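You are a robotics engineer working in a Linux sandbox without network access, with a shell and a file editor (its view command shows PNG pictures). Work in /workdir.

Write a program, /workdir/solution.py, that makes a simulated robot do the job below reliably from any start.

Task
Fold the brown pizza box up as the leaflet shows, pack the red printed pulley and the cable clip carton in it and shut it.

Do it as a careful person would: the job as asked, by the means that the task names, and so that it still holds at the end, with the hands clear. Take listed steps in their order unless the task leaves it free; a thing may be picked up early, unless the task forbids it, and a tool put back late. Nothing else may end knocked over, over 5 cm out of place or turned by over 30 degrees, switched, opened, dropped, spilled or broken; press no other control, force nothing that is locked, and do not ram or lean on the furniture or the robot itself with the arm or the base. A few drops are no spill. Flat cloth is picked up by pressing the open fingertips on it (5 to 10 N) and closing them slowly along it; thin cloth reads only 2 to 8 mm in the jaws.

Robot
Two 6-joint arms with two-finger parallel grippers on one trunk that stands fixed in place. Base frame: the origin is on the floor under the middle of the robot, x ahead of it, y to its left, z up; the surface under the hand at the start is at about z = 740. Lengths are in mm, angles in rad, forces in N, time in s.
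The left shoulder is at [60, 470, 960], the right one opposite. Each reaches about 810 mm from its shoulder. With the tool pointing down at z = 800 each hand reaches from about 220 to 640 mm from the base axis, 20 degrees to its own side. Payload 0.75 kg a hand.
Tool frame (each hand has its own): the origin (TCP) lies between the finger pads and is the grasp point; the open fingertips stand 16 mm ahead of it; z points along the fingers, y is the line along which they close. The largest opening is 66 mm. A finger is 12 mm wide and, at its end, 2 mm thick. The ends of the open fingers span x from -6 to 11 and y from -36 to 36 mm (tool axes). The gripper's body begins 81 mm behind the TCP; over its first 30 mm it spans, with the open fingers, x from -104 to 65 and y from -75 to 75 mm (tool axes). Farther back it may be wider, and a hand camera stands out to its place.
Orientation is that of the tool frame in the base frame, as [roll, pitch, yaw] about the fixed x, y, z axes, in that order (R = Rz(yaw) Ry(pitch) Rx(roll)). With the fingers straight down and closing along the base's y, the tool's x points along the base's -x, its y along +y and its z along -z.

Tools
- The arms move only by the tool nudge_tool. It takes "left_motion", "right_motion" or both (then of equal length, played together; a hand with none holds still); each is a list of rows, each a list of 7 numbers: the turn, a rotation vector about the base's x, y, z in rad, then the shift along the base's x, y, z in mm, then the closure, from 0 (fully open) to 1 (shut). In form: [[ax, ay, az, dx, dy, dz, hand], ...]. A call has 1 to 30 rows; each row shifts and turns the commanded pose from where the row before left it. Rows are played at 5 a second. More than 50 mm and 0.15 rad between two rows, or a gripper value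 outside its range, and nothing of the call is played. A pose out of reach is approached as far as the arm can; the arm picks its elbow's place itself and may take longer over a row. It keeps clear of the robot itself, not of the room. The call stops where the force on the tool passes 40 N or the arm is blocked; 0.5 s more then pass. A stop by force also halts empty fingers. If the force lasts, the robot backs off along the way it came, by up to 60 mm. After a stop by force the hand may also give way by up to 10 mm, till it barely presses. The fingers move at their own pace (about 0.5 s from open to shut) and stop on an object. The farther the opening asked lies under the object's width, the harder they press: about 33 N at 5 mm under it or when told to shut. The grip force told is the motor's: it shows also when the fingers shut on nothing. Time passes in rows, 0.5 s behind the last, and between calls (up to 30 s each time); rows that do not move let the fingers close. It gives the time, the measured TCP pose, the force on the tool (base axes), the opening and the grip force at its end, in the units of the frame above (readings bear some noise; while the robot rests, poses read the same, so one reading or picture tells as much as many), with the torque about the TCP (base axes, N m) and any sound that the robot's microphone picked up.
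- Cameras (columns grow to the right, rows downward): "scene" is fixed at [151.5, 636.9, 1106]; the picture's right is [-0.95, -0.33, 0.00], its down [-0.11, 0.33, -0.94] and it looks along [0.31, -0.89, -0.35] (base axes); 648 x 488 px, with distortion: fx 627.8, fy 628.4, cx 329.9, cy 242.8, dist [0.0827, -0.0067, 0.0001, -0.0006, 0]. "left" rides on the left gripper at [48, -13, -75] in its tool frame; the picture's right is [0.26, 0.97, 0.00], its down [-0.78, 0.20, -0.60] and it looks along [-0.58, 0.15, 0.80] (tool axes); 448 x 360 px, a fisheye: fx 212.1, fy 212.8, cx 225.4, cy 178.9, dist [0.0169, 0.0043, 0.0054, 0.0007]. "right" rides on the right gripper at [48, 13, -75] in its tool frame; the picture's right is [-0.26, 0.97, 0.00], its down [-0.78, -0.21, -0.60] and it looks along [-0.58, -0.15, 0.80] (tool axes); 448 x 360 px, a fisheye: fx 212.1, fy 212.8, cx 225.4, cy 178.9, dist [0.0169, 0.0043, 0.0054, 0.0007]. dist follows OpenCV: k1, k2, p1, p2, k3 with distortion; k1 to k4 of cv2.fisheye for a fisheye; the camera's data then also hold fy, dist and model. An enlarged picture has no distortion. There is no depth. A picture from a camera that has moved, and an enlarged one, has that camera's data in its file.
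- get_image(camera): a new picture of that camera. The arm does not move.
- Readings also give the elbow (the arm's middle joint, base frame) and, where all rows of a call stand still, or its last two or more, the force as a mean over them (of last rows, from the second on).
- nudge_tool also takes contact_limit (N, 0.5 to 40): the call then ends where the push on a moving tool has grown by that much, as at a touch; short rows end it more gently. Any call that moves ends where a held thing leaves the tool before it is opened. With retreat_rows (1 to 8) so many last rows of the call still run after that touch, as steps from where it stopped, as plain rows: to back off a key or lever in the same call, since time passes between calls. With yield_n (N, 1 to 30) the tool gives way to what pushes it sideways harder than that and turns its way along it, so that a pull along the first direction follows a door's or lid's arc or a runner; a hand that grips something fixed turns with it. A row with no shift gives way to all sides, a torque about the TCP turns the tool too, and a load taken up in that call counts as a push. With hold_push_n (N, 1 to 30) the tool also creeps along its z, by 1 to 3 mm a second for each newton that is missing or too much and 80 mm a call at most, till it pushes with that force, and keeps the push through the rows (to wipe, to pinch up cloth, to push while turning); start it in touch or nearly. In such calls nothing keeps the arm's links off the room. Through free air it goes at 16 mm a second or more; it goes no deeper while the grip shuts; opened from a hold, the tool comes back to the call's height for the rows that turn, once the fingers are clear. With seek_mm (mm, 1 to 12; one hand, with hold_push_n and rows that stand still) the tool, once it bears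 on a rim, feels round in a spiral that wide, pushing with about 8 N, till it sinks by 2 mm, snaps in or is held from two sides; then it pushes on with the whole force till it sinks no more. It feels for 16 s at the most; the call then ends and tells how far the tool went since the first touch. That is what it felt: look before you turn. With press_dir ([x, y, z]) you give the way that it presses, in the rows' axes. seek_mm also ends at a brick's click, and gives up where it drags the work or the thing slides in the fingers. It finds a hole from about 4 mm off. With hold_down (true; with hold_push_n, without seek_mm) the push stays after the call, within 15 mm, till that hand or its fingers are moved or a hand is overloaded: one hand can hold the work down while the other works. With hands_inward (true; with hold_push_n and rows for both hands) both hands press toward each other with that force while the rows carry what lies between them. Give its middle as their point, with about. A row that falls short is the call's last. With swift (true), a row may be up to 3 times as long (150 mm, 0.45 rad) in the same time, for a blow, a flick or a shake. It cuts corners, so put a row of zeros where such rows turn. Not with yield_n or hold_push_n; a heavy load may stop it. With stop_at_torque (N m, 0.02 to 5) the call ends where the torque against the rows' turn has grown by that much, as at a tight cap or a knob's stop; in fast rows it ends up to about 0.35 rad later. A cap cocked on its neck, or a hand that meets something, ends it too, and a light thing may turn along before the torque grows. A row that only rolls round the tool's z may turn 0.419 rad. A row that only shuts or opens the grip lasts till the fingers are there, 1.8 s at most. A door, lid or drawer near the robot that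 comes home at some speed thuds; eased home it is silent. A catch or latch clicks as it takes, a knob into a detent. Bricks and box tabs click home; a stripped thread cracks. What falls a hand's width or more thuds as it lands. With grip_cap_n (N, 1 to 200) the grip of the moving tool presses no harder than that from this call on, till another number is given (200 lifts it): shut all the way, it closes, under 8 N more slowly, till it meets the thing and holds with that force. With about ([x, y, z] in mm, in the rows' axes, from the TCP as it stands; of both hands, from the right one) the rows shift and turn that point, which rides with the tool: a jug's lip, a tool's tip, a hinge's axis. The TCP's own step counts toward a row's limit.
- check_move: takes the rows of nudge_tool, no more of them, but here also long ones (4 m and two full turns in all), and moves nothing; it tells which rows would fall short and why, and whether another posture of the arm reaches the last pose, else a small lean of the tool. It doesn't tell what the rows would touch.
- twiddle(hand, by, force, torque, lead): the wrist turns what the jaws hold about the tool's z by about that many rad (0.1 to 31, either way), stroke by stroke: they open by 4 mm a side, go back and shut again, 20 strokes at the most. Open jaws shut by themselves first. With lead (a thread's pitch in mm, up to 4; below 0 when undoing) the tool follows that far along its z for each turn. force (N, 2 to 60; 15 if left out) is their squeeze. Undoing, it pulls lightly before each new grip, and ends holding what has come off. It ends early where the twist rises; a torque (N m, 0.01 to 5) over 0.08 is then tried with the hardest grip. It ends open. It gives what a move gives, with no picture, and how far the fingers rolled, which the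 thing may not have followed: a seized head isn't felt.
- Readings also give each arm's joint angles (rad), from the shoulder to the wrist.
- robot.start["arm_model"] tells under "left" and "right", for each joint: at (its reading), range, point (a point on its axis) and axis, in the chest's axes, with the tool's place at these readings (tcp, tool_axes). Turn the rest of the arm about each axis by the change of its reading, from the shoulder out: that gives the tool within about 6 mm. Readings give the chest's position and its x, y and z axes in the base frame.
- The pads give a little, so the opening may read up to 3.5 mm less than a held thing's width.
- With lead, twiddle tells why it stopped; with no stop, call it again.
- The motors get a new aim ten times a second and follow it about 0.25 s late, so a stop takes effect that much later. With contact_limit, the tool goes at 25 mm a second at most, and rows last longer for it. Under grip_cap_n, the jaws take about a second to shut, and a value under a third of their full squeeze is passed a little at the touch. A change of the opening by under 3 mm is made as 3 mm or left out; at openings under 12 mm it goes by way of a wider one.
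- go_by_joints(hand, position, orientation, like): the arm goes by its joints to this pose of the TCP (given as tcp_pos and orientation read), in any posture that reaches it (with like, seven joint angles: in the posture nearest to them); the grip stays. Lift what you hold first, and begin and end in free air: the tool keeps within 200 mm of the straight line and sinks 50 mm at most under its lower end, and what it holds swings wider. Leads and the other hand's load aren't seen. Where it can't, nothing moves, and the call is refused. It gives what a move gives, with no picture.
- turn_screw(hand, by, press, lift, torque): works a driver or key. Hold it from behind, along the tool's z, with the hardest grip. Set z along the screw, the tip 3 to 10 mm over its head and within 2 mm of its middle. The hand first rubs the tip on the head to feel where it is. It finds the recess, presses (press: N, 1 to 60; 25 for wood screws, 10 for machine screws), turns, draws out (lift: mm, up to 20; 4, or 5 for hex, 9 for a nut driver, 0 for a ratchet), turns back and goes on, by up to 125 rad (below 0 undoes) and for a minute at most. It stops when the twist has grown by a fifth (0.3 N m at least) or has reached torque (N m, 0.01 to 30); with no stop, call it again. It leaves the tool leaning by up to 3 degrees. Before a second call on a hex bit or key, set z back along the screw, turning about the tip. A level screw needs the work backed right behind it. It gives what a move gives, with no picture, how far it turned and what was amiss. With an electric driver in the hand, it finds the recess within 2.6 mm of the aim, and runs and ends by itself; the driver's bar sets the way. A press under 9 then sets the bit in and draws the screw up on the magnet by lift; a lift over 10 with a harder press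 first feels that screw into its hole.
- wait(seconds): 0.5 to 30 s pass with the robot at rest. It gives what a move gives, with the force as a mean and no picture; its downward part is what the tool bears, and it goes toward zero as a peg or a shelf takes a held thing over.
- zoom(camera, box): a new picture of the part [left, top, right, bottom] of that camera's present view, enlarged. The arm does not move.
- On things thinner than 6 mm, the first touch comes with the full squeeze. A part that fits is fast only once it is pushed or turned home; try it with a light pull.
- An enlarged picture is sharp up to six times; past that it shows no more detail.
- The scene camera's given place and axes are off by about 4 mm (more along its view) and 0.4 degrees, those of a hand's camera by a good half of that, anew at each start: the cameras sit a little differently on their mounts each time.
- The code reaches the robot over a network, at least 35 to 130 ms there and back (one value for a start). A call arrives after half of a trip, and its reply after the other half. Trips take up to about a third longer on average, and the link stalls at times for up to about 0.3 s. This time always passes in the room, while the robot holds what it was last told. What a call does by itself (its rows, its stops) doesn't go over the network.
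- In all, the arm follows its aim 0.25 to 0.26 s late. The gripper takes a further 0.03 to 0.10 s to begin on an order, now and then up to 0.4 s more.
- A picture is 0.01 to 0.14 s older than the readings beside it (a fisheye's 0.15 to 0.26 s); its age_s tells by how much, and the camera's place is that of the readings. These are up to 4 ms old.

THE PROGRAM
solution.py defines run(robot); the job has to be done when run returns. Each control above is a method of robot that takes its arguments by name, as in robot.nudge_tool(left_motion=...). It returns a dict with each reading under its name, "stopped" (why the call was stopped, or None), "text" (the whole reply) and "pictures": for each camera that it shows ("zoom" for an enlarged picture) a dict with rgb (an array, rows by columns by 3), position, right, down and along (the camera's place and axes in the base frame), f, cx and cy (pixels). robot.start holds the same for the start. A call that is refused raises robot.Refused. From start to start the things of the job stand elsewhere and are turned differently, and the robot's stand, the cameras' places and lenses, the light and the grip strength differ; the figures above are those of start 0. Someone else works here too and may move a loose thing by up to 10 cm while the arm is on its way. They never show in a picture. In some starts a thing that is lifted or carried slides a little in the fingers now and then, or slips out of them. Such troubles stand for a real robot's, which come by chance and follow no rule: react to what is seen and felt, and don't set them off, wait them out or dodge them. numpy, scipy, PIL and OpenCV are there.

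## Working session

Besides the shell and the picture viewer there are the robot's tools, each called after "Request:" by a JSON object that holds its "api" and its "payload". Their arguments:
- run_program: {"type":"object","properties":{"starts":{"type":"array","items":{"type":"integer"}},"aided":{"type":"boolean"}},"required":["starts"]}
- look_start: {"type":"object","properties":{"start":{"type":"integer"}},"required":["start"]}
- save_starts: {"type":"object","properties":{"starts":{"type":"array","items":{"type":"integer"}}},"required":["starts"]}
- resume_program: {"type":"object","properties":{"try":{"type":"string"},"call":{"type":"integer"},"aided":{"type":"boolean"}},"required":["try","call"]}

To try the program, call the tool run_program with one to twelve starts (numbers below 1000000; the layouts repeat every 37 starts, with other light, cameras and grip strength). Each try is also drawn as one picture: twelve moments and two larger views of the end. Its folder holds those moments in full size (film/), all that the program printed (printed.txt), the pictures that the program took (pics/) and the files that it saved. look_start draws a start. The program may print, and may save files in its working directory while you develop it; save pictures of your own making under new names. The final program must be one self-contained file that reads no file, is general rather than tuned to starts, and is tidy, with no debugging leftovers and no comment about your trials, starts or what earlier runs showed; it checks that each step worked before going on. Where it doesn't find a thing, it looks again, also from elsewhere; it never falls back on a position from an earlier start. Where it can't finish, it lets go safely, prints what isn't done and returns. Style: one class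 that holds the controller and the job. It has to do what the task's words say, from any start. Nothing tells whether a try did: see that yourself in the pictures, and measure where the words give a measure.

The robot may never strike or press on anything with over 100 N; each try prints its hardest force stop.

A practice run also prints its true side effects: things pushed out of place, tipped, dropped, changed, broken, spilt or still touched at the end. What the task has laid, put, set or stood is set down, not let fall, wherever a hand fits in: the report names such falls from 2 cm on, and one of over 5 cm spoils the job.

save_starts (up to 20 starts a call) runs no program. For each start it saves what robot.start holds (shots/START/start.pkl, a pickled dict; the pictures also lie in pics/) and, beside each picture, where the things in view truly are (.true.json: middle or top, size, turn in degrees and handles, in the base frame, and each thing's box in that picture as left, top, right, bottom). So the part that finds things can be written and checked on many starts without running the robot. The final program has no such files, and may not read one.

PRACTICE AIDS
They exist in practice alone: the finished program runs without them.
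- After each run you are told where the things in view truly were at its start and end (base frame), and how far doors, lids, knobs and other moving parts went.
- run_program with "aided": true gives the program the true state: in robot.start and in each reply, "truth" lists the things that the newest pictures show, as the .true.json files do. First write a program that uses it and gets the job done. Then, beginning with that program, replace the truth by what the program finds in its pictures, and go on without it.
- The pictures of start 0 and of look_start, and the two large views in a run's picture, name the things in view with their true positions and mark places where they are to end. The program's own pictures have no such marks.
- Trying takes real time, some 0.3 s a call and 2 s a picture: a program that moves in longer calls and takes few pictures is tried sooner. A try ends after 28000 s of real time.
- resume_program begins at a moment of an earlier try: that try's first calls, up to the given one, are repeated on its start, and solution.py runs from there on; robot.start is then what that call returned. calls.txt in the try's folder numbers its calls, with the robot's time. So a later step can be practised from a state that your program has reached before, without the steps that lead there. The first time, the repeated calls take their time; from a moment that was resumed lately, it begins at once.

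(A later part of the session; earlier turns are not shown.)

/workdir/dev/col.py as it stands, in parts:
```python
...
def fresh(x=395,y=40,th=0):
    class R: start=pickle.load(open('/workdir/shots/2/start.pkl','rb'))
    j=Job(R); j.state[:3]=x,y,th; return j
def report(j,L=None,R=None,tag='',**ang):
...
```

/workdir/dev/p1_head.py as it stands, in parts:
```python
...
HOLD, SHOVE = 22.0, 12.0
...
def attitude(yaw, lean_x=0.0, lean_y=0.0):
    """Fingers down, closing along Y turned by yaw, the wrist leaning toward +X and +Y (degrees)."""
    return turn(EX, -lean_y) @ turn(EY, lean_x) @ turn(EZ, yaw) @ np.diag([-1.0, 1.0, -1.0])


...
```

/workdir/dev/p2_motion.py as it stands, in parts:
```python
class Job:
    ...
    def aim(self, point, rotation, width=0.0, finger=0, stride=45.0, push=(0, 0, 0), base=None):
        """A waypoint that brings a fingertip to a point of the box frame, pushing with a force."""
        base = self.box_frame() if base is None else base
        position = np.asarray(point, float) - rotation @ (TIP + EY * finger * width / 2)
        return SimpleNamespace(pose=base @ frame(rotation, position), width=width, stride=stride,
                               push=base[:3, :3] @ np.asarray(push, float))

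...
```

```bash
cd /workdir; cat > lj <<'EOF'
#!/bin/bash
# log of a run without the tray's creases: lj run [pattern]
W=400 /workdir/lk $1 "${2:-.}" | sed -E 's/ (nS|fS|nFE|fFE|nBE|fBE|FW|WT|IW)=[-0-9.]+//g; s/box\[([0-9]* -?[0-9]*) 74[12]\]/b[\1]/' | cut -c1-${WW:-200}
EOF
chmod +x lj; ./lj 043; grep -o 'WT=[0-9.]* IW=[0-9.]*' runs/043*/log.txt | uniq | head
```

```text
043_start10
#148 297s R tip[3.7 -149.2 134.2] lag[3.5 0.7 4.1] F[4 4.2 -1] w66 b[388 3] -9
#149 300s L tip[-2.1 85.8 55] lag[-1.8 2.6 -7.1] F[-4.5 4.6 1.2] w0 b[388 3] -9
#150 301s L tip[0.3 81 54.2] lag[0.3 -2 2.3] F[-0.4 0.5 11.7] w0 b[389 1] -9
#151 302s L tip[0.3 81 54.2] lag[0.1 0 0] F[-7.3 5 9.5] w0 b[389 1] -9
#152 308s L tip[0.7 80.7 54.2] lag[0.5 -0.2 0] F[-5.7 4.3 8.6] w0 R tip[2.7 -149.9 134.6] lag[2.6 -0.1 4.5] F[2.2 0.8 -1.4] w66 b[389 1] -9
#153 309s L tip[1.5 79.7 128] lag[1.4 -1.3 -1.2] F[0.6 -0.2 -3.2] w0 b[390 0] -9
#154 313s L tip[3.8 82.2 63.5] lag[3.4 -0.7 1.6] F[1.1 -0.8 1.2] w40 b[390 0] -9
#155 314s L tip[0.8 83.8 24.7] lag[0.6 0.8 0.7] F[-0.1 0.6 4.8] w8 b[390 2] -10
#156 317s L tip[-54.4 228.3 25.3] lag[-1.7 0.1 2.3] F[1.9 -0.2 0.3] w8 b[372 152] -1
#157 319s L tip[0.5 82.2 79.1] lag[0.4 -0.8 4.2] F[0.7 -0.5 -2.2] w30 b[372 152] -1
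#158 322s L tip[0.1 39 144.3] lag[0.4 -1.1 4.3] F[-4.1 1.8 0.1] w66 R tip[0.3 -256.2 134.1] lag[0.2 3.6 4] F[-3.3 -2.5 -0.3] w66 b[372 152] -1
#159 pic left b[372 152] -1
 fit left 0.96 [376.3 148.6 -0.3]
#160 pic right b[372 152] -1
 fit right 1.0 [377.7 150.2 -0.2]
== mark moved call 160
#161 324s L tip[-21.5 -214.1 8.7] lag[-6.3 0.8 -5.3] F[-1.2 3.4 1.1] w0 b[372 152] -1
#162 326s L tip[-18 -218.9 8] lag[-3 -3.7 2.9] F[-3.3 6.2 10.5] w0 b[373 149] -1
#163 327s L tip[-17.9 -219 8] lag[0.1 -0.1 -0] F[-2.7 2.8 12.6] w0 b[373 149] -1
#164 328s L tip[-17.8 -218.9 7.8] lag[0.1 0 -0.2] F[3.5 -4.8 28.2] w0 b[373 149] -1
#165 330s L tip[-17.8 -219 7.9] lag[0.1 -0.1 -0.2] F[0.6 -0.7 22.1] w0 b[373 149] -1
#166 331s R tip[92.4 -225.8 16.2] lag[-0.9 -5 -1.7] F[-3 -2.6 1.3] w66 b[374 150] -1
#167 pic right b[374 150] -1
#168 332s R tip[90.6 -222.6 11.6] lag[0.2 -1.8 -0.3] F[-3 -2.1 2.2] w66 b[374 150] -1
#169 333s R tip[93.7 -221.2 9.4] lag[3.3 -0.5 3.4] F[-11.7 -10.1 13.7] w65 b[374 150] -1
#170 335s R tip[93.9 -221.3 9.2] lag[0.3 0 -0.1] F[-13.2 -11.8 18.4] w64 b[374 150] -1
#171 336s L tip[-19.9 -216.7 7.9] lag[0.3 0.1 -0.1] F[-9.3 0.4 21.4] w0 R tip[87.9 -221.6 9.2] lag[2.6 -0.7 -0.2] F[10.3 -3.3 9] w66 b[374 150] -1
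#172 338s R tip[84.5 -220.5 17.6] lag[1.3 0.3 -4.9] F[18.3 2.1 -5.5] w66 b[374 150] -1 fW=11.2
#173 339s R tip[82.1 -220.2 26] lag[-0.3 0.7 -5.3] F[15.5 1.5 -4.8] w66 b[374 150] -1 fW=22.6
#174 341s R tip[54.9 -202.2 26.7] lag[-23.9 18.8 -8.4] F[-2.4 -2.3 0.8] w66 b[374 150] -1 fW=5.0 !! stopped in row 2 (right hand): the force on the tool passed its limit at 40 N (the readings are from
Traceback (most recent call last):
 File "solution.py", line 747, in run
 try: experiment(j,P)
 ~~~~~~~~~~^^^^^
 File "solution.py", line 794, in experiment
 j.crack(name,'right',-222,R)
 ~~~~~~~^^^^^^^^^^^^^^^^^^^^^
 File "solution.py", line 590, in crack
 self.move({hand: [at(np.sqrt(length ** 2 - height ** 2) - 2, ground + goal, SHOVE, 0, 2.5)]})
 ~~~~~~~~~^^^^^^^^^^^^^^^^^^^^^^^^^^^^^^^^^^^^^^^^^^^^^^^^^^^^^^^^^^^^^^^^^^^^^^^^^^^^^^^^^^^^
 File "solution.py", line 279, in move
 raise Trouble(self.reading["stopped"] or "a hand fell short of its way")
<run_path>.Trouble: stopped in row 2 (right hand): the force on the tool passed its limit at 40 N (the readings are from after the stop) (hand on the other arm); the commanded pose is now the measured
07:58:15
WT=82.5 IW=96.6
WT=83.0 IW=96.1
WT=83.1 IW=96.0
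WT=83.7 IW=96.8
WT=83.5 IW=97.0
WT=83.1 IW=96.0
```

```bash
cd /workdir/dev
cat ld.py | head -20; cat > t5.py <<'EOF'
from col import *
j=fresh(378,150,0)
tray=dict(front=90,rim=85,inner=95,near_wall=89,far_wall=89,near_front_ear=90,far_front_ear=90,near_back_ear=78,far_back_ear=78)
for tag,B,hy,ky in (('a',attitude(-90,0,30),-215,-222),('b',attitude(-90,0,30),-205,-245),('c',attitude(90,0,30),-205,-235),('d',attitude(90,0,35),-205,-235),('e',attitude(0,0,30),-205,-235),('f',attitude(-90,0,35),-225,-250)):
  for sg,R in ((1,attitude(-95,5,-28)),(-1,attitude(-85,-5,-22))):
    f=np.sign(R[0,1]*sg)
    L=j.aim((-15*sg,hy,2.6),B)
    report(j,L,j.aim((sg*113-sg*28,ky+20*sg,22),R,66,f),tag+' shot',**tray)
    report(j,L,j.aim((sg*47,ky,10),R,30,f),tag+' over')
EOF
python3 t5.py | sed 's/q\[[^]]*\]//g'
```

```text
import pickle,zlib,glob,numpy as np
src=''.join(open('/workdir/dev/'+p).read() for p in ['p1_head.py','p2_motion.py','p3_vision.py']+(['p4_job.py'] if glob.glob('/workdir/dev/p4_job.py') else []))
exec(src)
np.set_printoptions(precision=2,suppress=True,linewidth=200)
def load(run,mark):
    n,b=pickle.load(open(glob.glob('/workdir/runs/'+run+'*/states.pkl')[0],'rb'))[mark]
    j=Job.__new__(Job); vars(j).update(pickle.loads(zlib.decompress(b))); return j
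def pics(run):
    out=[]
    for p in pickle.load(open(glob.glob('/workdir/runs/'+run+'*/pics.pkl')[0],'rb')):
        j=Job.__new__(Job); vars(j).update(pickle.loads(zlib.decompress(p['state']))); p['job']=j; out.append(p)
    return out
a shot | l  reach 527 minx 185 z 43 card(24, cam, near back ear) | r  reach 500 minx 230 z 75 card(78, bracket, flap) | hands (1, finger, finger)
a over | l  reach 527 minx 185 z 43 | r  reach 472 minx 223 z 61 | hands (11, rail, cam)
a shot | l  reach 545 minx 201 z 43 card(27, cam, far back ear) | r  reach 385 minx 151 z 90 card(95, rail, lid) | hands (10, bracket, rail)
a over | l  reach 545 minx 201 z 43 | r  reach 413 minx 166 z 76 | hands (1, rail, cam)
b shot | l  reach 519 minx 185 z 43 card(15, cam, near back ear) | r  reach 486 minx 230 z 75 card(86, rail, far wing) | hands (15, bracket, rail)
b over | l  reach 519 minx 185 z 43 | r  reach 458 minx 224 z 61 | hands (40, bracket, rail)
b shot | l  reach 537 minx 201 z 43 card(19, cam, far back ear) | r  reach 368 minx 151 z 90 card(96, rail, flap) | hands (32, bracket, cam)
b over | l  reach 537 minx 201 z 43 | r  reach 396 minx 167 z 76 | hands (16, bracket, cam)
c shot | l  reach 514 minx 186 z 49 card(23, bracket, near back ear) | r  reach 492 minx 230 z 75 card(82, bracket, flap) | hands (5, cam, finger)
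c over | l  reach 514 minx 186 z 49 | r  reach 464 minx 223 z 61 | hands (31, cam, finger)
c shot | l  reach 532 minx 202 z 49 card(23, bracket, far back ear) | r  reach 375 minx 151 z 90 card(96, rail, flap) | hands (40, cam, finger)
c over | l  reach 532 minx 202 z 49 | r  reach 403 minx 167 z 76 | hands (27, cam, rail)
d shot | l  reach 502 minx 189 z 35 card(17, bracket, near back ear) | r  reach 492 minx 230 z 75 card(82, bracket, flap) | hands (14, cam, finger)
d over | l  reach 502 minx 189 z 35 | r  reach 464 minx 223 z 61 | hands (34, cam, cam)
d shot | l  reach 521 minx 205 z 35 card(17, bracket, far back ear) | r  reach 375 minx 151 z 90 card(96, rail, flap) | hands (48, cam, finger)
d over | l  reach 521 minx 205 z 35 | r  reach 403 minx 167 z 76 | hands (32, cam, cam)
e shot | l  reach 519 minx 188 z 46 card(2, rail, near back ear) | r  reach 492 minx 230 z 75 card(82, bracket, flap) | hands (7, rail, finger)
e over | l  reach 519 minx 188 z 46 | r  reach 464 minx 223 z 61 | hands (23, rail, cam)
e shot | l  reach 537 minx 204 z 46 card(1, rail, far back ear) | r  reach 375 minx 151 z 90 card(96, rail, flap) | hands (28, rail, cam)
e over | l  reach 537 minx 204 z 46 | r  reach 403 minx 167 z 76 | hands (7, rail, cam)
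f shot | l  reach 523 minx 187 z 35 card(23, cam, near back ear) | r  reach 483 minx 230 z 75 card(87, rail, lid) | hands (12, finger, finger)
f over | l  reach 523 minx 187 z 35 | r  reach 455 minx 224 z 61 | hands (29, finger, finger)
f shot | l  reach 541 minx 202 z 35 card(26, cam, far back ear) | r  reach 364 minx 151 z 90 card(96, rail, flap) | hands (32, bracket, cam)
f over | l  reach 541 minx 202 z 35 | r  reach 392 minx 167 z 76 | hands (15, bracket, cam)
```

```bash
cd /workdir/dev; ls; cat p1_head.py; cat p2_motion.py
```

```text
an1.py
an2.py
an3.py
base0.py
col.py
e1.py
e10.py
e11.py
e12.py
e13.py
e14.py
e15.py
e16.py
e17.py
e18.py
e19.py
e2.py
e20.py
e21.py
e22.py
e3.py
e4.py
e5.py
e6.py
e7.py
e8.py
e9.py
harness.py
kin0.py
ld.py
mk.py
p1_head.py
p2_motion.py
p3_vision.py
p4_job.py
t1.py
t2.py
t3.py
t4.py
t5.py
vis0.py
"""Fold the pizza box as its leaflet shows, pack the pulley and the carton, and shut it.

Lengths are in mm, forces in N. The box frame has its origin under the middle of the box's floor,
X toward the far side wall and Y toward the front wall.
"""
from types import SimpleNamespace

import cv2
import numpy as np
from scipy.spatial.transform import Rotation

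HANDS = ("left", "right")
OTHER = {"left": "right", "right": "left"}
TABLE = 740.0
CARD = 2.6
EX, EY, EZ = np.eye(3)

# The arms: joints in use, their dead band from friction (rad) and their stiffness (N mm / rad).
JOINTS = [0, 1, 3, 4, 5, 6]
DEAD_BAND = np.array([3.0, 11.5, 7.0, 3.0, 4.0, 2.0]) * 1e-3
STIFFNESS = np.array([65.0, 240.0, 380.0, 50.0, 120.0, 40.0]) * 1e3
SPAN = 66.0
TIP = np.array([4.0, 0.0, 16.0])
HOLD, SHOVE = 22.0, 12.0


def mirrored(half):
    return half + [(-x, y) for x, y in reversed(half)]


# The blank lying flat: panel -> parent, a point of its crease, the axis that folds it up, its outline.
PANELS = {
    "floor": (None, (0, 0), EZ, mirrored([(81.5, -86.6), (81.5, 86.6)])),
    "front": ("floor", (0, 86.6), EX, mirrored([(81.5, 86.6), (81.5, 135.6)])),
    "rim": ("front", (0, 135.6), EX, mirrored([(78.7, 135.6), (78.7, 142.5)])),
    "inner": ("rim", (0, 142.5), EX, mirrored([(78.7, 142.5), (75.5, 189.1), (61.5, 189.1), (60, 192),
                                               (28.5, 192), (27, 189.1)])),
    "back": ("floor", (0, -86.6), -EX, mirrored([(81.5, -135.7), (81.5, -86.6)])),
    "lid": ("back", (0, -135.7), -EX, mirrored([(77.4, -298.7), (77.4, -135.7)])),
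    "flap": ("lid", (0, -298.7), -EX, mirrored([(60.5, -339), (72, -298.7)])),
}
SIDES = {"near": -1, "far": 1}
for _side, _sign in SIDES.items():
    for _part, _parent, _crease, _axis, _outline in (
        ("wall", "floor", (81.5, 0), -_sign * EY, [(81.5, -83.3), (130.5, -83.3), (130.5, 83.3), (81.5, 83.3)]),
        ("front ear", _side + " wall", (0, 83.3), EX,
         [(84.5, 83.3), (128.5, 83.3), (128.5, 122.3), (118, 142.6), (84.5, 142.6)]),
        ("back ear", _side + " wall", (0, -83.3), -EX,
         [(84.5, -140.3), (118.5, -140.3), (128.5, -120.5), (128.5, -83.3), (84.5, -83.3)]),
        ("wing", "lid", (77.4, 0), -_sign * EY,
         [(77.4, -290.9), (118, -276.4), (118, -187.4), (110, -171), (100, -156), (89, -146.5), (77.4, -141.8)]),
    ):
        PANELS[f"{_side} {_part}"] = (_parent, (_sign * _crease[0], _crease[1]), _axis,
                                      [(_sign * x, y) for x, y in _outline][::_sign])

# The estimate: the box's x, y and yaw, each crease's angle, and for each hand the offsets of its joints
# and of its camera on the mount. The last six numbers take up the play of the arm in a single picture.
CREASE = {name: 2 + index for index, name in enumerate(PANELS) if index}
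OFFSETS = {"left": slice(17, 23), "right": slice(29, 35)}
MOUNT = {"left": slice(23, 29), "right": slice(35, 41)}
PLAY = slice(41, 47)


class Trouble(Exception):
    """A step that can't be finished."""


def unit(v):
    v = np.asarray(v, float)
    return v / np.linalg.norm(v)


def spin(vector):
    return cv2.Rodrigues(np.asarray(vector, float))[0]


def turn(axis, degrees):
    return spin(np.asarray(axis, float) * np.radians(degrees))


def rotvec(matrix):
    return Rotation.from_matrix(matrix).as_rotvec()


def frame(rotation=np.eye(3), position=(0, 0, 0)):
    pose = np.eye(4)
    pose[:3, :3], pose[:3, 3] = rotation, position
    return pose


def carry(pose, points):
    return np.asarray(points, float) @ pose[:3, :3].T + pose[:3, 3]


def nudged(pose, twist):
    return frame(spin(twist[3:]) @ pose[:3, :3], pose[:3, 3] + twist[:3])


def raised(waypoint, height):
    return SimpleNamespace(**{**vars(waypoint), "pose": nudged(waypoint.pose, np.r_[height * EZ, 0, 0, 0])})


def twist_between(a, b):
    return np.r_[b[:3, 3] - a[:3, 3], rotvec(b[:3, :3] @ a[:3, :3].T)]


def attitude(yaw, lean_x=0.0, lean_y=0.0):
    """Fingers down, closing along Y turned by yaw, the wrist leaning toward +X and +Y (degrees)."""
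    return turn(EX, -lean_y) @ turn(EY, lean_x) @ turn(EZ, yaw) @ np.diag([-1.0, 1.0, -1.0])


def project(lens, points):
    """Pixels of points given in the axes of a fisheye camera."""
    radius = np.hypot(points[..., 0], points[..., 1]) + 1e-9
    angle = np.arctan2(radius, points[..., 2])
    bent = angle * np.polyval([*lens["dist"][3::-1], 1], angle ** 2) / radius
    return points[..., :2] * bent[..., None] * (lens["f"], lens["fy"]) + (lens["cx"], lens["cy"])


def sample(image, pixels):
    pixels = np.clip(pixels, -9, 2000).astype(np.float32)
    return cv2.remap(image, pixels[..., 0], pixels[..., 1], cv2.INTER_LINEAR)


def strongest_step(image, usable, pixels, normals, reach, least, most=np.inf):
    """Along each normal, how far off the image drops most steeply, and whether that is a clear edge."""
    offsets = np.arange(-reach - 2, reach + 2.01, 0.5)
    line = pixels[:, None] + normals[:, None] * offsets[:, None]
    values, valid = sample(image, line), sample(usable, line) > 0.99
    drop = (values[:, :-6] - values[:, 6:]) * (valid[:, :-6] & valid[:, 3:-3] & valid[:, 6:])
    drop[drop > most] = 0
    nearness = 1 - 0.3 * (offsets[4:-4] / reach) ** 2
    best, row = (drop[:, 1:-1] * nearness).argmax(1) + 1, np.arange(len(pixels))
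    before, peak, after = drop[row, best - 1], drop[row, best], drop[row, best + 1]
    fine = np.clip(0.25 * (before - after) / np.minimum(before - 2 * peak + after, -1e-6), -0.5, 0.5)
    return offsets[best + 3] + fine, (peak > least) & (before > 0) & (after > 0)


def along_outline(outline, step):
    """Points along a counter-clockwise outline, with their tangents and outward normals."""
    outline, found = np.array(outline, float), []
    for a, b in zip(outline, np.roll(outline, -1, 0)):
        length = np.linalg.norm(b - a)
        if length > 8:
            count, (tx, ty) = max(1, int(length / step)), (b - a) / length
            for share in (np.arange(count) + 0.5) / count:
                found.append([[*(a + (b - a) * share), CARD / 2], [tx, ty, 0], [ty, -tx, 0]])
    return np.array(found).reshape(-1, 3, 3)


EDGES = {name: along_outline(panel[3], 6) for name, panel in PANELS.items()}


class Job:
    def __init__(self, robot):
        self.robot = robot
        self.reading = robot.start
        self.arms = {hand: self.make_arm(hand) for hand in HANDS}
        self.start_estimate()
        for hand, arm in self.arms.items():
            arm.goal = self.pose(hand)

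    # ------------------------------------------------------------------ the arms

    def make_arm(self, hand):
        model, chest = self.reading["arm_model"][hand], np.array(self.reading["chest position"])
        axes = np.array(model["axis"])[JOINTS]
        home = np.array(model["at"])[JOINTS]
        tool = Rotation.from_matrix(np.array(model["tool_axes"]).T).as_matrix()
        return SimpleNamespace(
            home=home, limits=np.array(model["range"])[JOINTS], points=np.array(model["point"])[JOINTS] + chest,
            axes=axes / np.linalg.norm(axes, axis=1)[:, None], tool=frame(tool, np.array(model["tcp"]) + chest),
            joints=home, command=self.read_pose(hand), goal=None, heading=np.zeros(6), bias=np.zeros(6),
            push=np.zeros(3), width=SPAN)

    def read_pose(self, hand):
        rotation = Rotation.from_euler("xyz", self.reading[hand + "_orientation"]).as_matrix()
        return frame(rotation, self.reading[hand + "_tcp_pos"])

    def read_joints(self, hand):
        return np.array(self.reading[hand + "_joint angles"])[JOINTS]

    def force(self, hand):
        return np.array(self.reading[hand + "_force"])

    def forward(self, hand, joints):
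        """The tool's pose and Jacobian at these joint angles."""
        arm, pose, axes, points = self.arms[hand], np.eye(4), [], []
        for axis, point, angle in zip(arm.axes, arm.points, joints - arm.home):
            axes.append(pose[:3, :3] @ axis)
            points.append(carry(pose, point))
            rotation = spin(axis * angle)
            pose = pose @ frame(rotation, point - rotation @ point)
        pose, axes = pose @ arm.tool, np.array(axes)
        return pose, np.vstack([np.cross(axes, pose[:3, 3] - points).T, axes.T])

    def inverse(self, hand, pose, joints):
        """Joint angles for a pose, sought from the given ones; their Jacobian; what is missing in mm."""
        scale = np.array([1, 1, 1, 200, 200, 200.0])
        for _ in range(30):
            now, jacobian = self.forward(hand, joints)
            error = twist_between(now, pose) * scale
            if np.abs(error).max() < 0.02:
                break
            weighted = jacobian * scale[:, None]
            step = np.linalg.solve(weighted.T @ weighted + 9 * np.eye(6), weighted.T @ error)
            joints = joints + step * min(1, 0.3 / np.abs(step).max())
        return joints, jacobian, np.abs(error).max()

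    def pose(self, hand):
        """Where the tool truly is, by its reading and the offsets found for its joints."""
        jacobian = self.forward(hand, self.read_joints(hand))[1]
        return nudged(self.read_pose(hand), jacobian @ self.joint_offsets(hand))

    def tip(self, hand, finger=0):
        """A fingertip (finger -1 or 1), or the point between both, in the box frame."""
        point = TIP + EY * finger * self.reading[hand + "_gripper_width"] / 2
        return carry(np.linalg.inv(self.box_frame()) @ self.pose(hand), point)

    def aim(self, point, rotation, width=0.0, finger=0, stride=45.0, push=(0, 0, 0), base=None):
        """A waypoint that brings a fingertip to a point of the box frame, pushing with a force."""
        base = self.box_frame() if base is None else base
        position = np.asarray(point, float) - rotation @ (TIP + EY * finger * width / 2)
        return SimpleNamespace(pose=base @ frame(rotation, position), width=width, stride=stride,
                               push=base[:3, :3] @ np.asarray(push, float))

    def shifted(self, hand, shift=(0, 0, 0), width=None, stride=45.0, push=(0, 0, 0)):
        """A waypoint at the hand's present goal, shifted along the box frame's axes."""
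        arm, axes = self.arms[hand], self.box_frame()[:3, :3]
        return SimpleNamespace(pose=nudged(arm.goal, np.r_[axes @ shift, 0, 0, 0]), stride=stride,
                               width=arm.width if width is None else width, push=axes @ np.asarray(push, float))

    def command_for(self, hand, jacobian):
        """The command that brings the tool to its goal: it leads each joint by its friction, its sag and the push."""
        arm = self.arms[hand]
        lead = arm.bias + DEAD_BAND * arm.heading - self.joint_offsets(hand) + jacobian[:3].T @ arm.push / STIFFNESS
        return self.forward(hand, arm.joints + lead)[0] @ np.linalg.inv(self.forward(hand, arm.joints)[0]) @ arm.goal

    def rows_for(self, hand, waypoints):
        """The rows that take a hand through the waypoints."""
        arm, rows = self.arms[hand], []
        for point in waypoints:
            start, start_push, way = arm.goal, arm.push, twist_between(arm.goal, point.pose)
            count = int(max(1, np.ceil(np.linalg.norm(way[:3]) / point.stride - 0.01),
                            np.ceil(np.linalg.norm(way[3:]) / 0.13)))
            for share in np.arange(1, count + 1) / count:
                pose = nudged(start, way * share)
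                joints, jacobian, missing = self.inverse(hand, pose, arm.joints)
                if missing > 3 or (joints < arm.limits[:, 0]).any() or (joints > arm.limits[:, 1]).any():
                    raise Trouble(f"the {hand} hand can't reach {pose[:3, 3].round()}")
                arm.heading = np.clip(arm.heading + (joints - arm.joints) / 0.0015, -1, 1)
                arm.joints, arm.goal, arm.push = joints, pose, start_push + (point.push - start_push) * share
                command = self.command_for(hand, jacobian)
                step = twist_between(arm.command, command)
                parts = int(max(1, np.ceil(np.linalg.norm(step[:3]) / 49.5), np.ceil(np.linalg.norm(step[3:]) / 0.148)))
                rows += [[*(step[3:] / parts), *(step[:3] / parts), 1 - point.width / SPAN]] * parts
                arm.command = command
            arm.width = point.width
        return [[float(value) for value in row] for row in rows]

    def move(self, tracks, free=False, **options):
        """Play waypoints (hand -> list) together."""
        saved = {hand: dict(vars(self.arms[hand])) for hand in tracks}
        try:
            rows = {hand: self.rows_for(hand, waypoints) for hand, waypoints in tracks.items()}
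        except Trouble:
            for hand in tracks:
                vars(self.arms[hand]).update(saved[hand])
            raise
        count = max(map(len, rows.values()))
        for hand, listed in rows.items():
            listed += [[0.0] * 6 + listed[-1][6:]] * (count - len(listed))
        for first in range(0, count, 30):
            motion = {hand + "_motion": listed[first:first + 30] for hand, listed in rows.items()}
            self.reading = self.robot.nudge_tool(**motion, **options)
            if self.reading["stopped"] or "short by" in self.reading["text"]:
                for hand in HANDS if self.reading["stopped"] else tracks:
                    self.start_afresh(hand)
                raise Trouble(self.reading["stopped"] or "a hand fell short of its way")
        for hand in tracks if free else ():
            self.learn_sag(hand)

    def start_afresh(self, hand):
        """After a stop the robot's command is the measured pose."""
        arm = self.arms[hand]
        arm.command, arm.goal, arm.joints = self.read_pose(hand), self.pose(hand), self.read_joints(hand)
        arm.heading, arm.push = np.zeros(6), np.zeros(3)

    def take_stock(self, hand):
        """Count the way on from where the tool is, whatever the robot's command has become."""
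        arm = self.arms[hand]
        arm.goal, arm.joints = self.pose(hand), self.read_joints(hand)
        arm.command = self.command_for(hand, self.forward(hand, arm.joints)[1])

    def learn_sag(self, hand):
        arm = self.arms[hand]
        jacobian = self.forward(hand, arm.joints)[1] * np.array([1, 1, 1, 200, 200, 200.0])[:, None]
        error = twist_between(self.pose(hand), arm.goal) * [1, 1, 1, 200, 200, 200]
        arm.bias = arm.bias + 0.7 * np.linalg.solve(jacobian.T @ jacobian + 900 * np.eye(6), jacobian.T @ error)

    def lag(self, hand):
        """How far the tool is from its goal, along the box frame's axes."""
        return self.box_frame()[:3, :3].T @ (self.pose(hand)[:3, 3] - self.arms[hand].goal[:3, 3])

    def touch_down(self, hand, height, push, finger=0):
        """Lower a fingertip onto a surface at about this height of the box frame and keep pushing on it."""
        arm, before, feel = self.arms[hand], self.force(hand)[2], (0, 0, -4)
        slope = np.abs(arm.goal[2, 0]) * 5
        gap = self.tip(hand, finger)[2] - self.lag(hand)[2] - height - slope
        self.move({hand: [self.shifted(hand, (0, 0, -gap), stride=12), self.shifted(hand, (0, 0, -gap), push=feel)]})
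        for _ in range(6):
            if self.force(hand)[2] - before > 5:
                arm.goal, arm.joints, arm.heading = self.pose(hand), self.read_joints(hand), np.zeros(6)
                self.move({hand: [self.shifted(hand, push=-push * EZ)] * 4})
                return self.tip(hand, finger)[2]
            self.move({hand: [self.shifted(hand, (0, 0, -2), push=feel)]})
        raise Trouble(f"the {hand} hand finds nothing to bear on")
```

```bash
cd /workdir/dev; cat p3_vision.py; cat harness.py; cat mk.py
```

```text
    # ------------------------------------------------------------------ seeing

    def start_estimate(self):
        self.state = np.zeros(47)
        hand = [0.006, 0.008, 0.008, 0.025, 0.025, 0.06] + [2.5] * 3 + [0.004] * 3
        self.spread = np.diag(np.array([1, 1, 1] + [0.05] * 14 + hand + hand + [1] * 6, float) ** 2)

    def joint_offsets(self, hand):
        return self.state[OFFSETS[hand]]

    def box_frame(self, state=None):
        x, y, yaw = (self.state if state is None else state)[:3]
        return frame(turn(EZ, yaw), (x, y, TABLE))

    def angle(self, panel):
        return self.state[CREASE[panel]]

    def loosen(self, indices, sigmas):
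        """Admit that these numbers of the estimate may have changed."""
        indices = np.arange(len(self.state))[indices]
        self.spread[indices, indices] += np.square(sigmas)

    def expect(self, angles, sigma):
        """Take creases to stand at about these angles from now on."""
        for panel, angle in angles.items():
            index = CREASE[panel]
            self.spread[index], self.spread[:, index] = 0, 0
            self.state[index], self.spread[index, index] = angle, sigma ** 2

    def folded(self, state=None, **angles):
        """For each panel, the transform from the flat blank to its place in the box frame."""
        state, poses = self.state if state is None else state, {"floor": np.eye(4)}
        for name, index in CREASE.items():
            parent, crease, axis, _ = PANELS[name]
            rotation, point = turn(axis, angles.get(name, state[index])), np.array([*crease, CARD / 2])
            poses[name] = poses[parent] @ frame(rotation, point - rotation @ point)
        return poses

    def picture(self, hand):
        """A picture of a hand's camera, with what the fits need of it."""
        shot = self.robot.get_image(camera=hand)["pictures"][hand]
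        return self.prepared(hand, shot)

    def prepared(self, hand, shot):
        rgb = shot["rgb"].astype(np.float32) + 4
        bright = rgb.max(2)
        dark = (cv2.GaussianBlur(bright, (0, 0), 1) < 0.36 * np.percentile(bright, 80)).astype(np.uint8)
        dark = cv2.dilate(cv2.morphologyEx(dark, cv2.MORPH_OPEN, np.ones((5, 5))), np.ones((5, 5)))
        axes = Rotation.from_matrix(np.column_stack([shot["right"], shot["down"], shot["along"]])).as_matrix()
        tool = self.read_pose(hand)
        return SimpleNamespace(
            hand=hand, lens=shot, rgb=rgb, tool=tool, mount=np.linalg.inv(tool) @ frame(axes, shot["position"]),
            jacobian=self.forward(hand, self.read_joints(hand))[1], width=self.reading[hand + "_gripper_width"],
            brown=cv2.GaussianBlur(np.log(rgb[..., 0] / rgb[..., 2]), (0, 0), 0.8),
            light=cv2.GaussianBlur(np.log(rgb.mean(2)), (0, 0), 0.6), usable=(1 - dark).astype(np.float32))

    def camera(self, view, state=None):
        """The camera's true pose in the base frame."""
        state = self.state if state is None else state
        tool = nudged(view.tool, view.jacobian @ state[OFFSETS[view.hand]] + state[PLAY])
        return tool @ nudged(view.mount, state[MOUNT[view.hand]])

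    def box_to_camera(self, view, state=None):
        return np.linalg.inv(self.camera(view, state)) @ self.box_frame(state)

    def in_camera(self, view, names, points, state):
        """Points of the flat blank, each on its named panel, in the camera's axes."""
        to_camera, placed = self.box_to_camera(view, state), np.empty_like(points)
        for name, pose in self.folded(state).items():
            placed[names == name] = carry(to_camera @ pose, points[names == name])
        return placed

    def box_mask(self, view, state=None):
        """Where the box shows in the picture, by the estimate."""
        to_camera, mask = self.box_to_camera(view, state), np.zeros(view.brown.shape, np.uint8)
        for name, pose in self.folded(state).items():
            corners = np.array(PANELS[name][3], float)
            ring = np.concatenate([np.linspace(a, b, 8, endpoint=False) for a, b in zip(corners, np.roll(corners, -1, 0))])
            for height in (0, CARD):
                pixels = project(view.lens, carry(to_camera @ pose, np.c_[ring, np.full(len(ring), height)]))
                cv2.fillPoly(mask, [np.round(pixels * 8).astype(np.int32)], 1, shift=3)
        return mask.astype(np.float32)

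    def silhouette(self, view, state):
        """Points of the box's outline against its background: panel, point of the blank, pixel, normal."""
        names = np.concatenate([[name] * len(edges) for name, edges in EDGES.items()])
        points, tangents, outward = np.concatenate(list(EDGES.values())).transpose(1, 0, 2)

        def pixels_of(places):
            return project(view.lens, self.in_camera(view, names, places, state))

        pixels = pixels_of(points)
        normals = (pixels_of(points + tangents) - pixels)[:, ::-1] * (1, -1)
        long_enough = np.linalg.norm(normals, axis=1) > 0.15
        normals /= np.linalg.norm(normals, axis=1)[:, None] + 1e-9
        mask = self.box_mask(view, state)
        normals *= np.where(sample(mask, (pixels + 5 * normals)[None])[0]
                            > sample(mask, (pixels - 5 * normals)[None])[0], -1, 1)[:, None]
        outer_face = np.sign(((pixels_of(points + EZ) - pixels) * normals).sum(1))
        points = points + np.outer(outer_face, EZ) * CARD / 2
        pixels = pixels_of(points)
        across = pixels[:, None] + normals[:, None] * np.array([-3, 2, 4])[:, None]
        inside, beside, beyond = sample(mask, across).T
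        keep = (inside > 0.5) & (beside < 0.1) & (beyond < 0.1) & long_enough & (sample(view.usable, across).min(1) > 0.99)
        return names[keep], points[keep], pixels[keep], normals[keep]

    def fit(self, view, reaches, measure):
        """Refine the estimate on edges that measure(state, reach) finds; returns the share that fits."""
        self.spread[PLAY], self.spread[:, PLAY], self.state[PLAY] = 0, 0, 0
        self.loosen(PLAY, [0.5] * 3 + [0.003] * 3)
        prior, state, knowledge = self.state, self.state.copy(), np.linalg.inv(self.spread)
        steps = np.r_[[0.05] * 17, [1e-4] * 6 + [0.05] * 3 + [1e-4] * 3 + [1e-4] * 6 + [0.05] * 3 + [1e-4] * 3,
                      [0.05] * 3 + [1e-4] * 3]
        active = np.r_[:17, OFFSETS[view.hand], MOUNT[view.hand], PLAY]
        for reach in reaches:
            residuals, expected = measure(state, reach)
            misfit = residuals(state)
            if len(misfit) < 12:
                return 0.0
            slopes = np.zeros((len(misfit), len(state)))
            for index in active:
                slopes[:, index] = (residuals(state + np.eye(len(state))[index] * steps[index]) - misfit) / steps[index]
            change = np.zeros(len(state))
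            for _ in range(5):
                weights = 1 / (1 + ((misfit + slopes @ change) / (reach / 5)) ** 2) / max(1.0, reach / 4) ** 2
                normal = knowledge + slopes.T @ (slopes * weights[:, None])
                change = -np.linalg.solve(normal, slopes.T @ (weights * misfit) + knowledge @ (state - prior))
            state = state + change
        share = np.sum(np.abs(residuals(state)) < 1.2) / expected
        if share > 0.45:
            self.state, self.spread = state, np.linalg.inv(normal)
        return share

    def fit_box(self, view, reach=12):
        def measure(state, reach):
            names, points, pixels, normals = self.silhouette(view, state)
            if not len(names):
                return lambda _: np.zeros(0), 1
            offsets, clear = strongest_step(view.brown, view.usable, pixels, normals, reach, 0.09, 1.0)
            edges = pixels + normals * offsets[:, None]
            return (lambda trial: ((project(view.lens, self.in_camera(view, names, points, trial)) - edges)
                                   * normals).sum(1)[clear]), len(names)

        self.loosen(OFFSETS[view.hand], [0.001, 0.0015, 0.0015, 0.004, 0.004, 0.006])
        return self.fit(view, [r for r in (28, 20, 12, 8, 5, 3) if r <= reach], measure)

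    def fit_fingers(self, view):
        """Find the camera's place on its mount from the outline of the open fingers."""
        back, lines = np.arange(2, 34, 2.0), []
        for sign in (-1, 1):
            half, middle = view.width / 2, (4, sign * (view.width / 2 + 4), -4)
            for x, y, z in ((9 + 0.21 * back, half + 1.2 + 0.46 * back, 16 - back),
                            (-1 - 0.385 * back, half + 0.083 * back, 16 - back),
                            (np.arange(1.0, 8), np.full(7, half), np.full(7, 16))):
                line = np.c_[x, sign * y, z]
                lines.append(np.stack([line, line + (line[1] - line[0]), np.tile(middle, (len(line), 1))]))
        lines = np.concatenate(lines, 1)

        def pixels_of(points, state):
            return project(view.lens, carry(np.linalg.inv(nudged(view.mount, state[MOUNT[view.hand]])), points))

        def measure(state, reach):
            pixels, ahead, inside = pixels_of(lines, state)
            normals = (ahead - pixels)[:, ::-1] * (1, -1)
            normals *= (np.sign(((pixels - inside) * normals).sum(1)) / np.linalg.norm(normals, axis=1))[:, None]
            level = cv2.GaussianBlur(view.rgb.mean(2), (0, 0), 0.6) / np.percentile(view.rgb.mean(2), 80)
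            offsets, clear = strongest_step(-level, np.ones_like(level), pixels, normals, reach, 0.15)
            edges = pixels + normals * offsets[:, None]
            return (lambda trial: ((pixels_of(lines[0], trial) - edges) * normals).sum(1)[clear]), len(pixels)

        return self.fit(view, (12, 8, 5, 3), measure)

    def from_above(self, view, image, height, low, high, cell):
        """An image laid out on a level plane: rows run along the base's x, columns along its y."""
        x, y = np.meshgrid(np.arange(low[0], high[0], cell), np.arange(low[1], high[1], cell), indexing="ij")
        plane = np.stack([x, y, np.full(x.shape, TABLE + height)], -1)
        return sample(image, project(view.lens, carry(np.linalg.inv(self.camera(view)), plane)))

    def find_blank(self, view):
        """Search the table for the flat blank, then fit it; returns the share of its outline that fits."""
        low, high, cell, half = np.array([-250, -750]), np.array([1000, 850]), 5, 76
        brown = self.from_above(view, view.brown, CARD, low, high, cell)
        seen = self.from_above(view, view.usable, CARD, low, high, cell) > 0.99
        table, card = np.percentile(brown[90:180, 90:220][seen[90:180, 90:220]], [20, 85])
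        evidence = ((np.clip((brown - table) / (card - table), 0, 1) - 0.5) * seen * (brown < 2 * card - table))
        best = -np.inf
        for yaw in range(-180, 180, 4):
            shape = np.zeros((2 * half + 1, 2 * half + 1), np.uint8)
            for panel in PANELS.values():
                corners = np.array(panel[3]) @ turn(EZ, yaw)[:2, :2].T / cell + half
                cv2.fillPoly(shape, [np.round(corners[:, ::-1]).astype(np.int32)], 1)
            template = 2.0 * shape - cv2.dilate(shape, np.ones((11, 11)))
            scores = cv2.matchTemplate(evidence.astype(np.float32), template.astype(np.float32), cv2.TM_CCORR)
            if scores.max() > best:
                best = scores.max()
                self.state[:3] = [*(low + (np.array(np.unravel_index(scores.argmax(), scores.shape)) + half) * cell), yaw]
        self.loosen(slice(0, 3), [40, 40, 10])
        return self.fit_box(view, 20)

import pickle, time, base64, traceback, zlib
np.set_printoptions(precision=1,suppress=True,linewidth=200)
SHORT={'right side':'nS','left side':'fS','right front ear':'nFE','left front ear':'fFE','right back ear':'nBE','left back ear':'fBE','front wall':'FW','wall top':'WT','inner wall':'IW','back wall':'BW','lid':'LID','right lid wing':'nW','left lid wing':'fW','lid flap':'FL'}
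class Watchdog(BaseException): pass
class Proxy:
    def __init__(s,robot,calls,limit,simlimit):
        s._r=robot; s.start=robot.start; s.Refused=robot.Refused; s.n=calls; s.n0=calls; s.limit=limit; s.simlimit=simlimit; s.t0=robot.start.get('t',0); s.t=s.t0
        s.out=open('log.txt','w'); s.truth={}; s.pics=[]; s.note(robot.start); s.job=None; s.states={}; s.raw=[]
    def note(s,r):
        s.fresh=set()
        for t in r.get('truth') or []: s.truth[t['name']]=t; s.fresh.add(t['name'])
    def tr(s):
        b=s.truth.get('brown pizza box')
        if not b: return ''
        return 'box[%d %d %d] %.0f%s '%(*b['centre'],(b['yaw'])%360-180,' t%s'%b['tilt'] if b.get('tilt') else '')+' '.join('%s=%.1f'%(v,s.truth['brown pizza box '+k]['now']) for k,v in SHORT.items() if 'brown pizza box '+k in s.fresh and abs(s.truth['brown pizza box '+k]['now'])>0.45)
    def log(s,*a):
        print(*a,file=s.out); s.out.flush()
    def __getattr__(s,name):
        def call(**kw):
            s.n+=1
            if s.n-s.n0>s.limit or s.t-s.t0>s.simlimit: raise Watchdog('limit')
            j=s.job
            r=getattr(s._r,name)(**kw); s.note(r); s.t=r.get('t',s.t)
            if name in('get_image','zoom') and j is not None:
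                s.pics.append(dict(n=s.n,cam=kw['camera'],pic=list(r['pictures'].values())[0],truth=r.get('truth'),state=s.dump()))
                s.log('#%d pic %s'%(s.n,kw['camera']),s.tr())
            elif 't' in r and j is not None:
                old=j.reading; j.reading=r
                s.raw.append((s.n,{k:v for k,v in r.items() if k!='pictures'},{h:a.command.copy() for h,a in j.arms.items()}))
                ex=[l for l in r['text'].split('\n') if not l.startswith(('t:','left_','right_','chest','left joints','right joints','stops so far'))]
                s.log('#%d %.0fs'%(s.n,s.t),*['%s tip%s lag%s F%s w%.0f'%(h[0].upper(),j.tip(h),j.lag(h),j.box_frame()[:3,:3].T@j.force(h),r[h+'_gripper_width']) for h in HANDS if h+'_motion' in kw or name=='wait'],s.tr(),*[('!! '+e[:200]) for e in ex])
                j.reading=old
            return r
        return call
    def dump(s):
        d={k:v for k,v in vars(s.job).items() if k!='robot' and not callable(v)}
        d['reading']={k:v for k,v in d['reading'].items() if k not in('pictures','truth')}
        return zlib.compress(pickle.dumps(d))
    def mark(s,name):
        s.states[name]=(s.n,s.dump()); s.log('== mark',name,'call',s.n); pickle.dump(s.states,open('states.pkl','wb'))
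def run(robot):
    P=Proxy(robot,RESUME[0] if RESUME else 0,CALL_LIMIT,SIM_LIMIT)
    if RESUME:
        j=Job.__new__(Job); vars(j).update(pickle.loads(zlib.decompress(base64.b64decode(RESUME[1])))); j.robot=P
    else: j=Job(P)
    P.job=j
    try: experiment(j,P)
    except BaseException as e:
        P.log(traceback.format_exc()[-900:]); print('EXC',repr(e)[:200])
    pickle.dump(P.pics,open('pics.pkl','wb')); pickle.dump(P.raw,open('raw.pkl','wb'))
import os,re
START=int(re.search(r'start(\d+)',os.getcwd()).group(1)) if re.search(r'start(\d+)',os.getcwd()) else 0
def look(j,P,h,reach=12):
    v=j.picture(h); sh=j.fit_box(v,reach)
    P.log('  fit',h,round(sh,2),j.state[:3],' '.join('%s=%.0f'%(k,j.angle(k)) for k in CREASE if abs(j.angle(k))>1),'dq',(j.joint_offsets(h)*1000).round())
    return sh
def ang(P,n): return P.truth['brown pizza box '+{v:k for k,v in SHORT.items()}[n]]['now']

NAMES={'nS':'near wall','fS':'far wall','nFE':'near front ear','fFE':'far front ear','nBE':'near back ear','fBE':'far back ear','FW':'front','WT':'rim','IW':'inner','BW':'back','LID':'lid','nW':'near wing','fW':'far wing','FL':'flap'}
def opening(j,P):
    for h in HANDS: j.fit_fingers(j.prepared(h,j.reading['pictures'][h]))
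    W=frame(position=(0,0,TABLE))
    j.move({'left':[j.aim((380,170,230),attitude(-90,0,5),66,base=W)],'right':[j.aim((380,-150,230),attitude(0,0,-15),66,base=W)]},free=True)
    j.find_blank(j.picture('left')); look(j,P,'right',28)
def cheat(j,P,h,sig=(3,3,1)):
    v=j.picture(h)
    j.expect({n:ang(P,k) for k,n in NAMES.items() if 'brown pizza box '+{v:k for k,v in SHORT.items()}[k] in P.truth},1.5); j.loosen(slice(0,3),sig)
    sh=j.fit_box(v,12); P.log('  fit',h,round(sh,2),j.state[:3])

def align(j,P,target):
    for k in range(3):
        err=j.state[:3]-target
        if np.abs(err/(8,12,4)).max()<1: break
        spots={}
        for h,Y in (('left',100),('right',-130)):
            x=carry(j.box_frame(),(0,Y,0))[0]; spots[h]=(np.clip(350-x,-55,55),Y)
        j.drag(np.array(target,float),spots)
        j.move({'left':[j.aim((0,90,140),attitude(-90,0,10),66)],'right':[j.aim((0,-130,140),attitude(-90,0,-20),66)]},free=True)
        look(j,P,'left',28); look(j,P,'right')
#!/usr/bin/env python3
# usage: mk.py experiment.py [run_folder mark]
import sys,pickle,base64,os
d='/workdir/dev/'
parts=['p1_head.py','p2_motion.py','p3_vision.py' if os.path.exists(d+'p3_vision.py') else 'p3_stub.py']+(['p4_job.py'] if os.path.exists(d+'p4_job.py') else [])
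src=''.join(open(d+p).read() for p in parts)
res=None
if len(sys.argv)>2:
    import glob
    f=glob.glob('/workdir/runs/'+sys.argv[2]+'*/states.pkl')[0]
    n,b=pickle.load(open(f,'rb'))[sys.argv[3]]; res=(n,base64.b64encode(b).decode()); print('resume',f.split('/')[-2],'call',n)
src+='\nRESUME=%r\nCALL_LIMIT=400\nSIM_LIMIT=700\n'%(res,)+open(d+'harness.py').read()+open(d+sys.argv[1]).read()
compile(src,'s','exec'); open('/workdir/solution.py','w').write(src)
```

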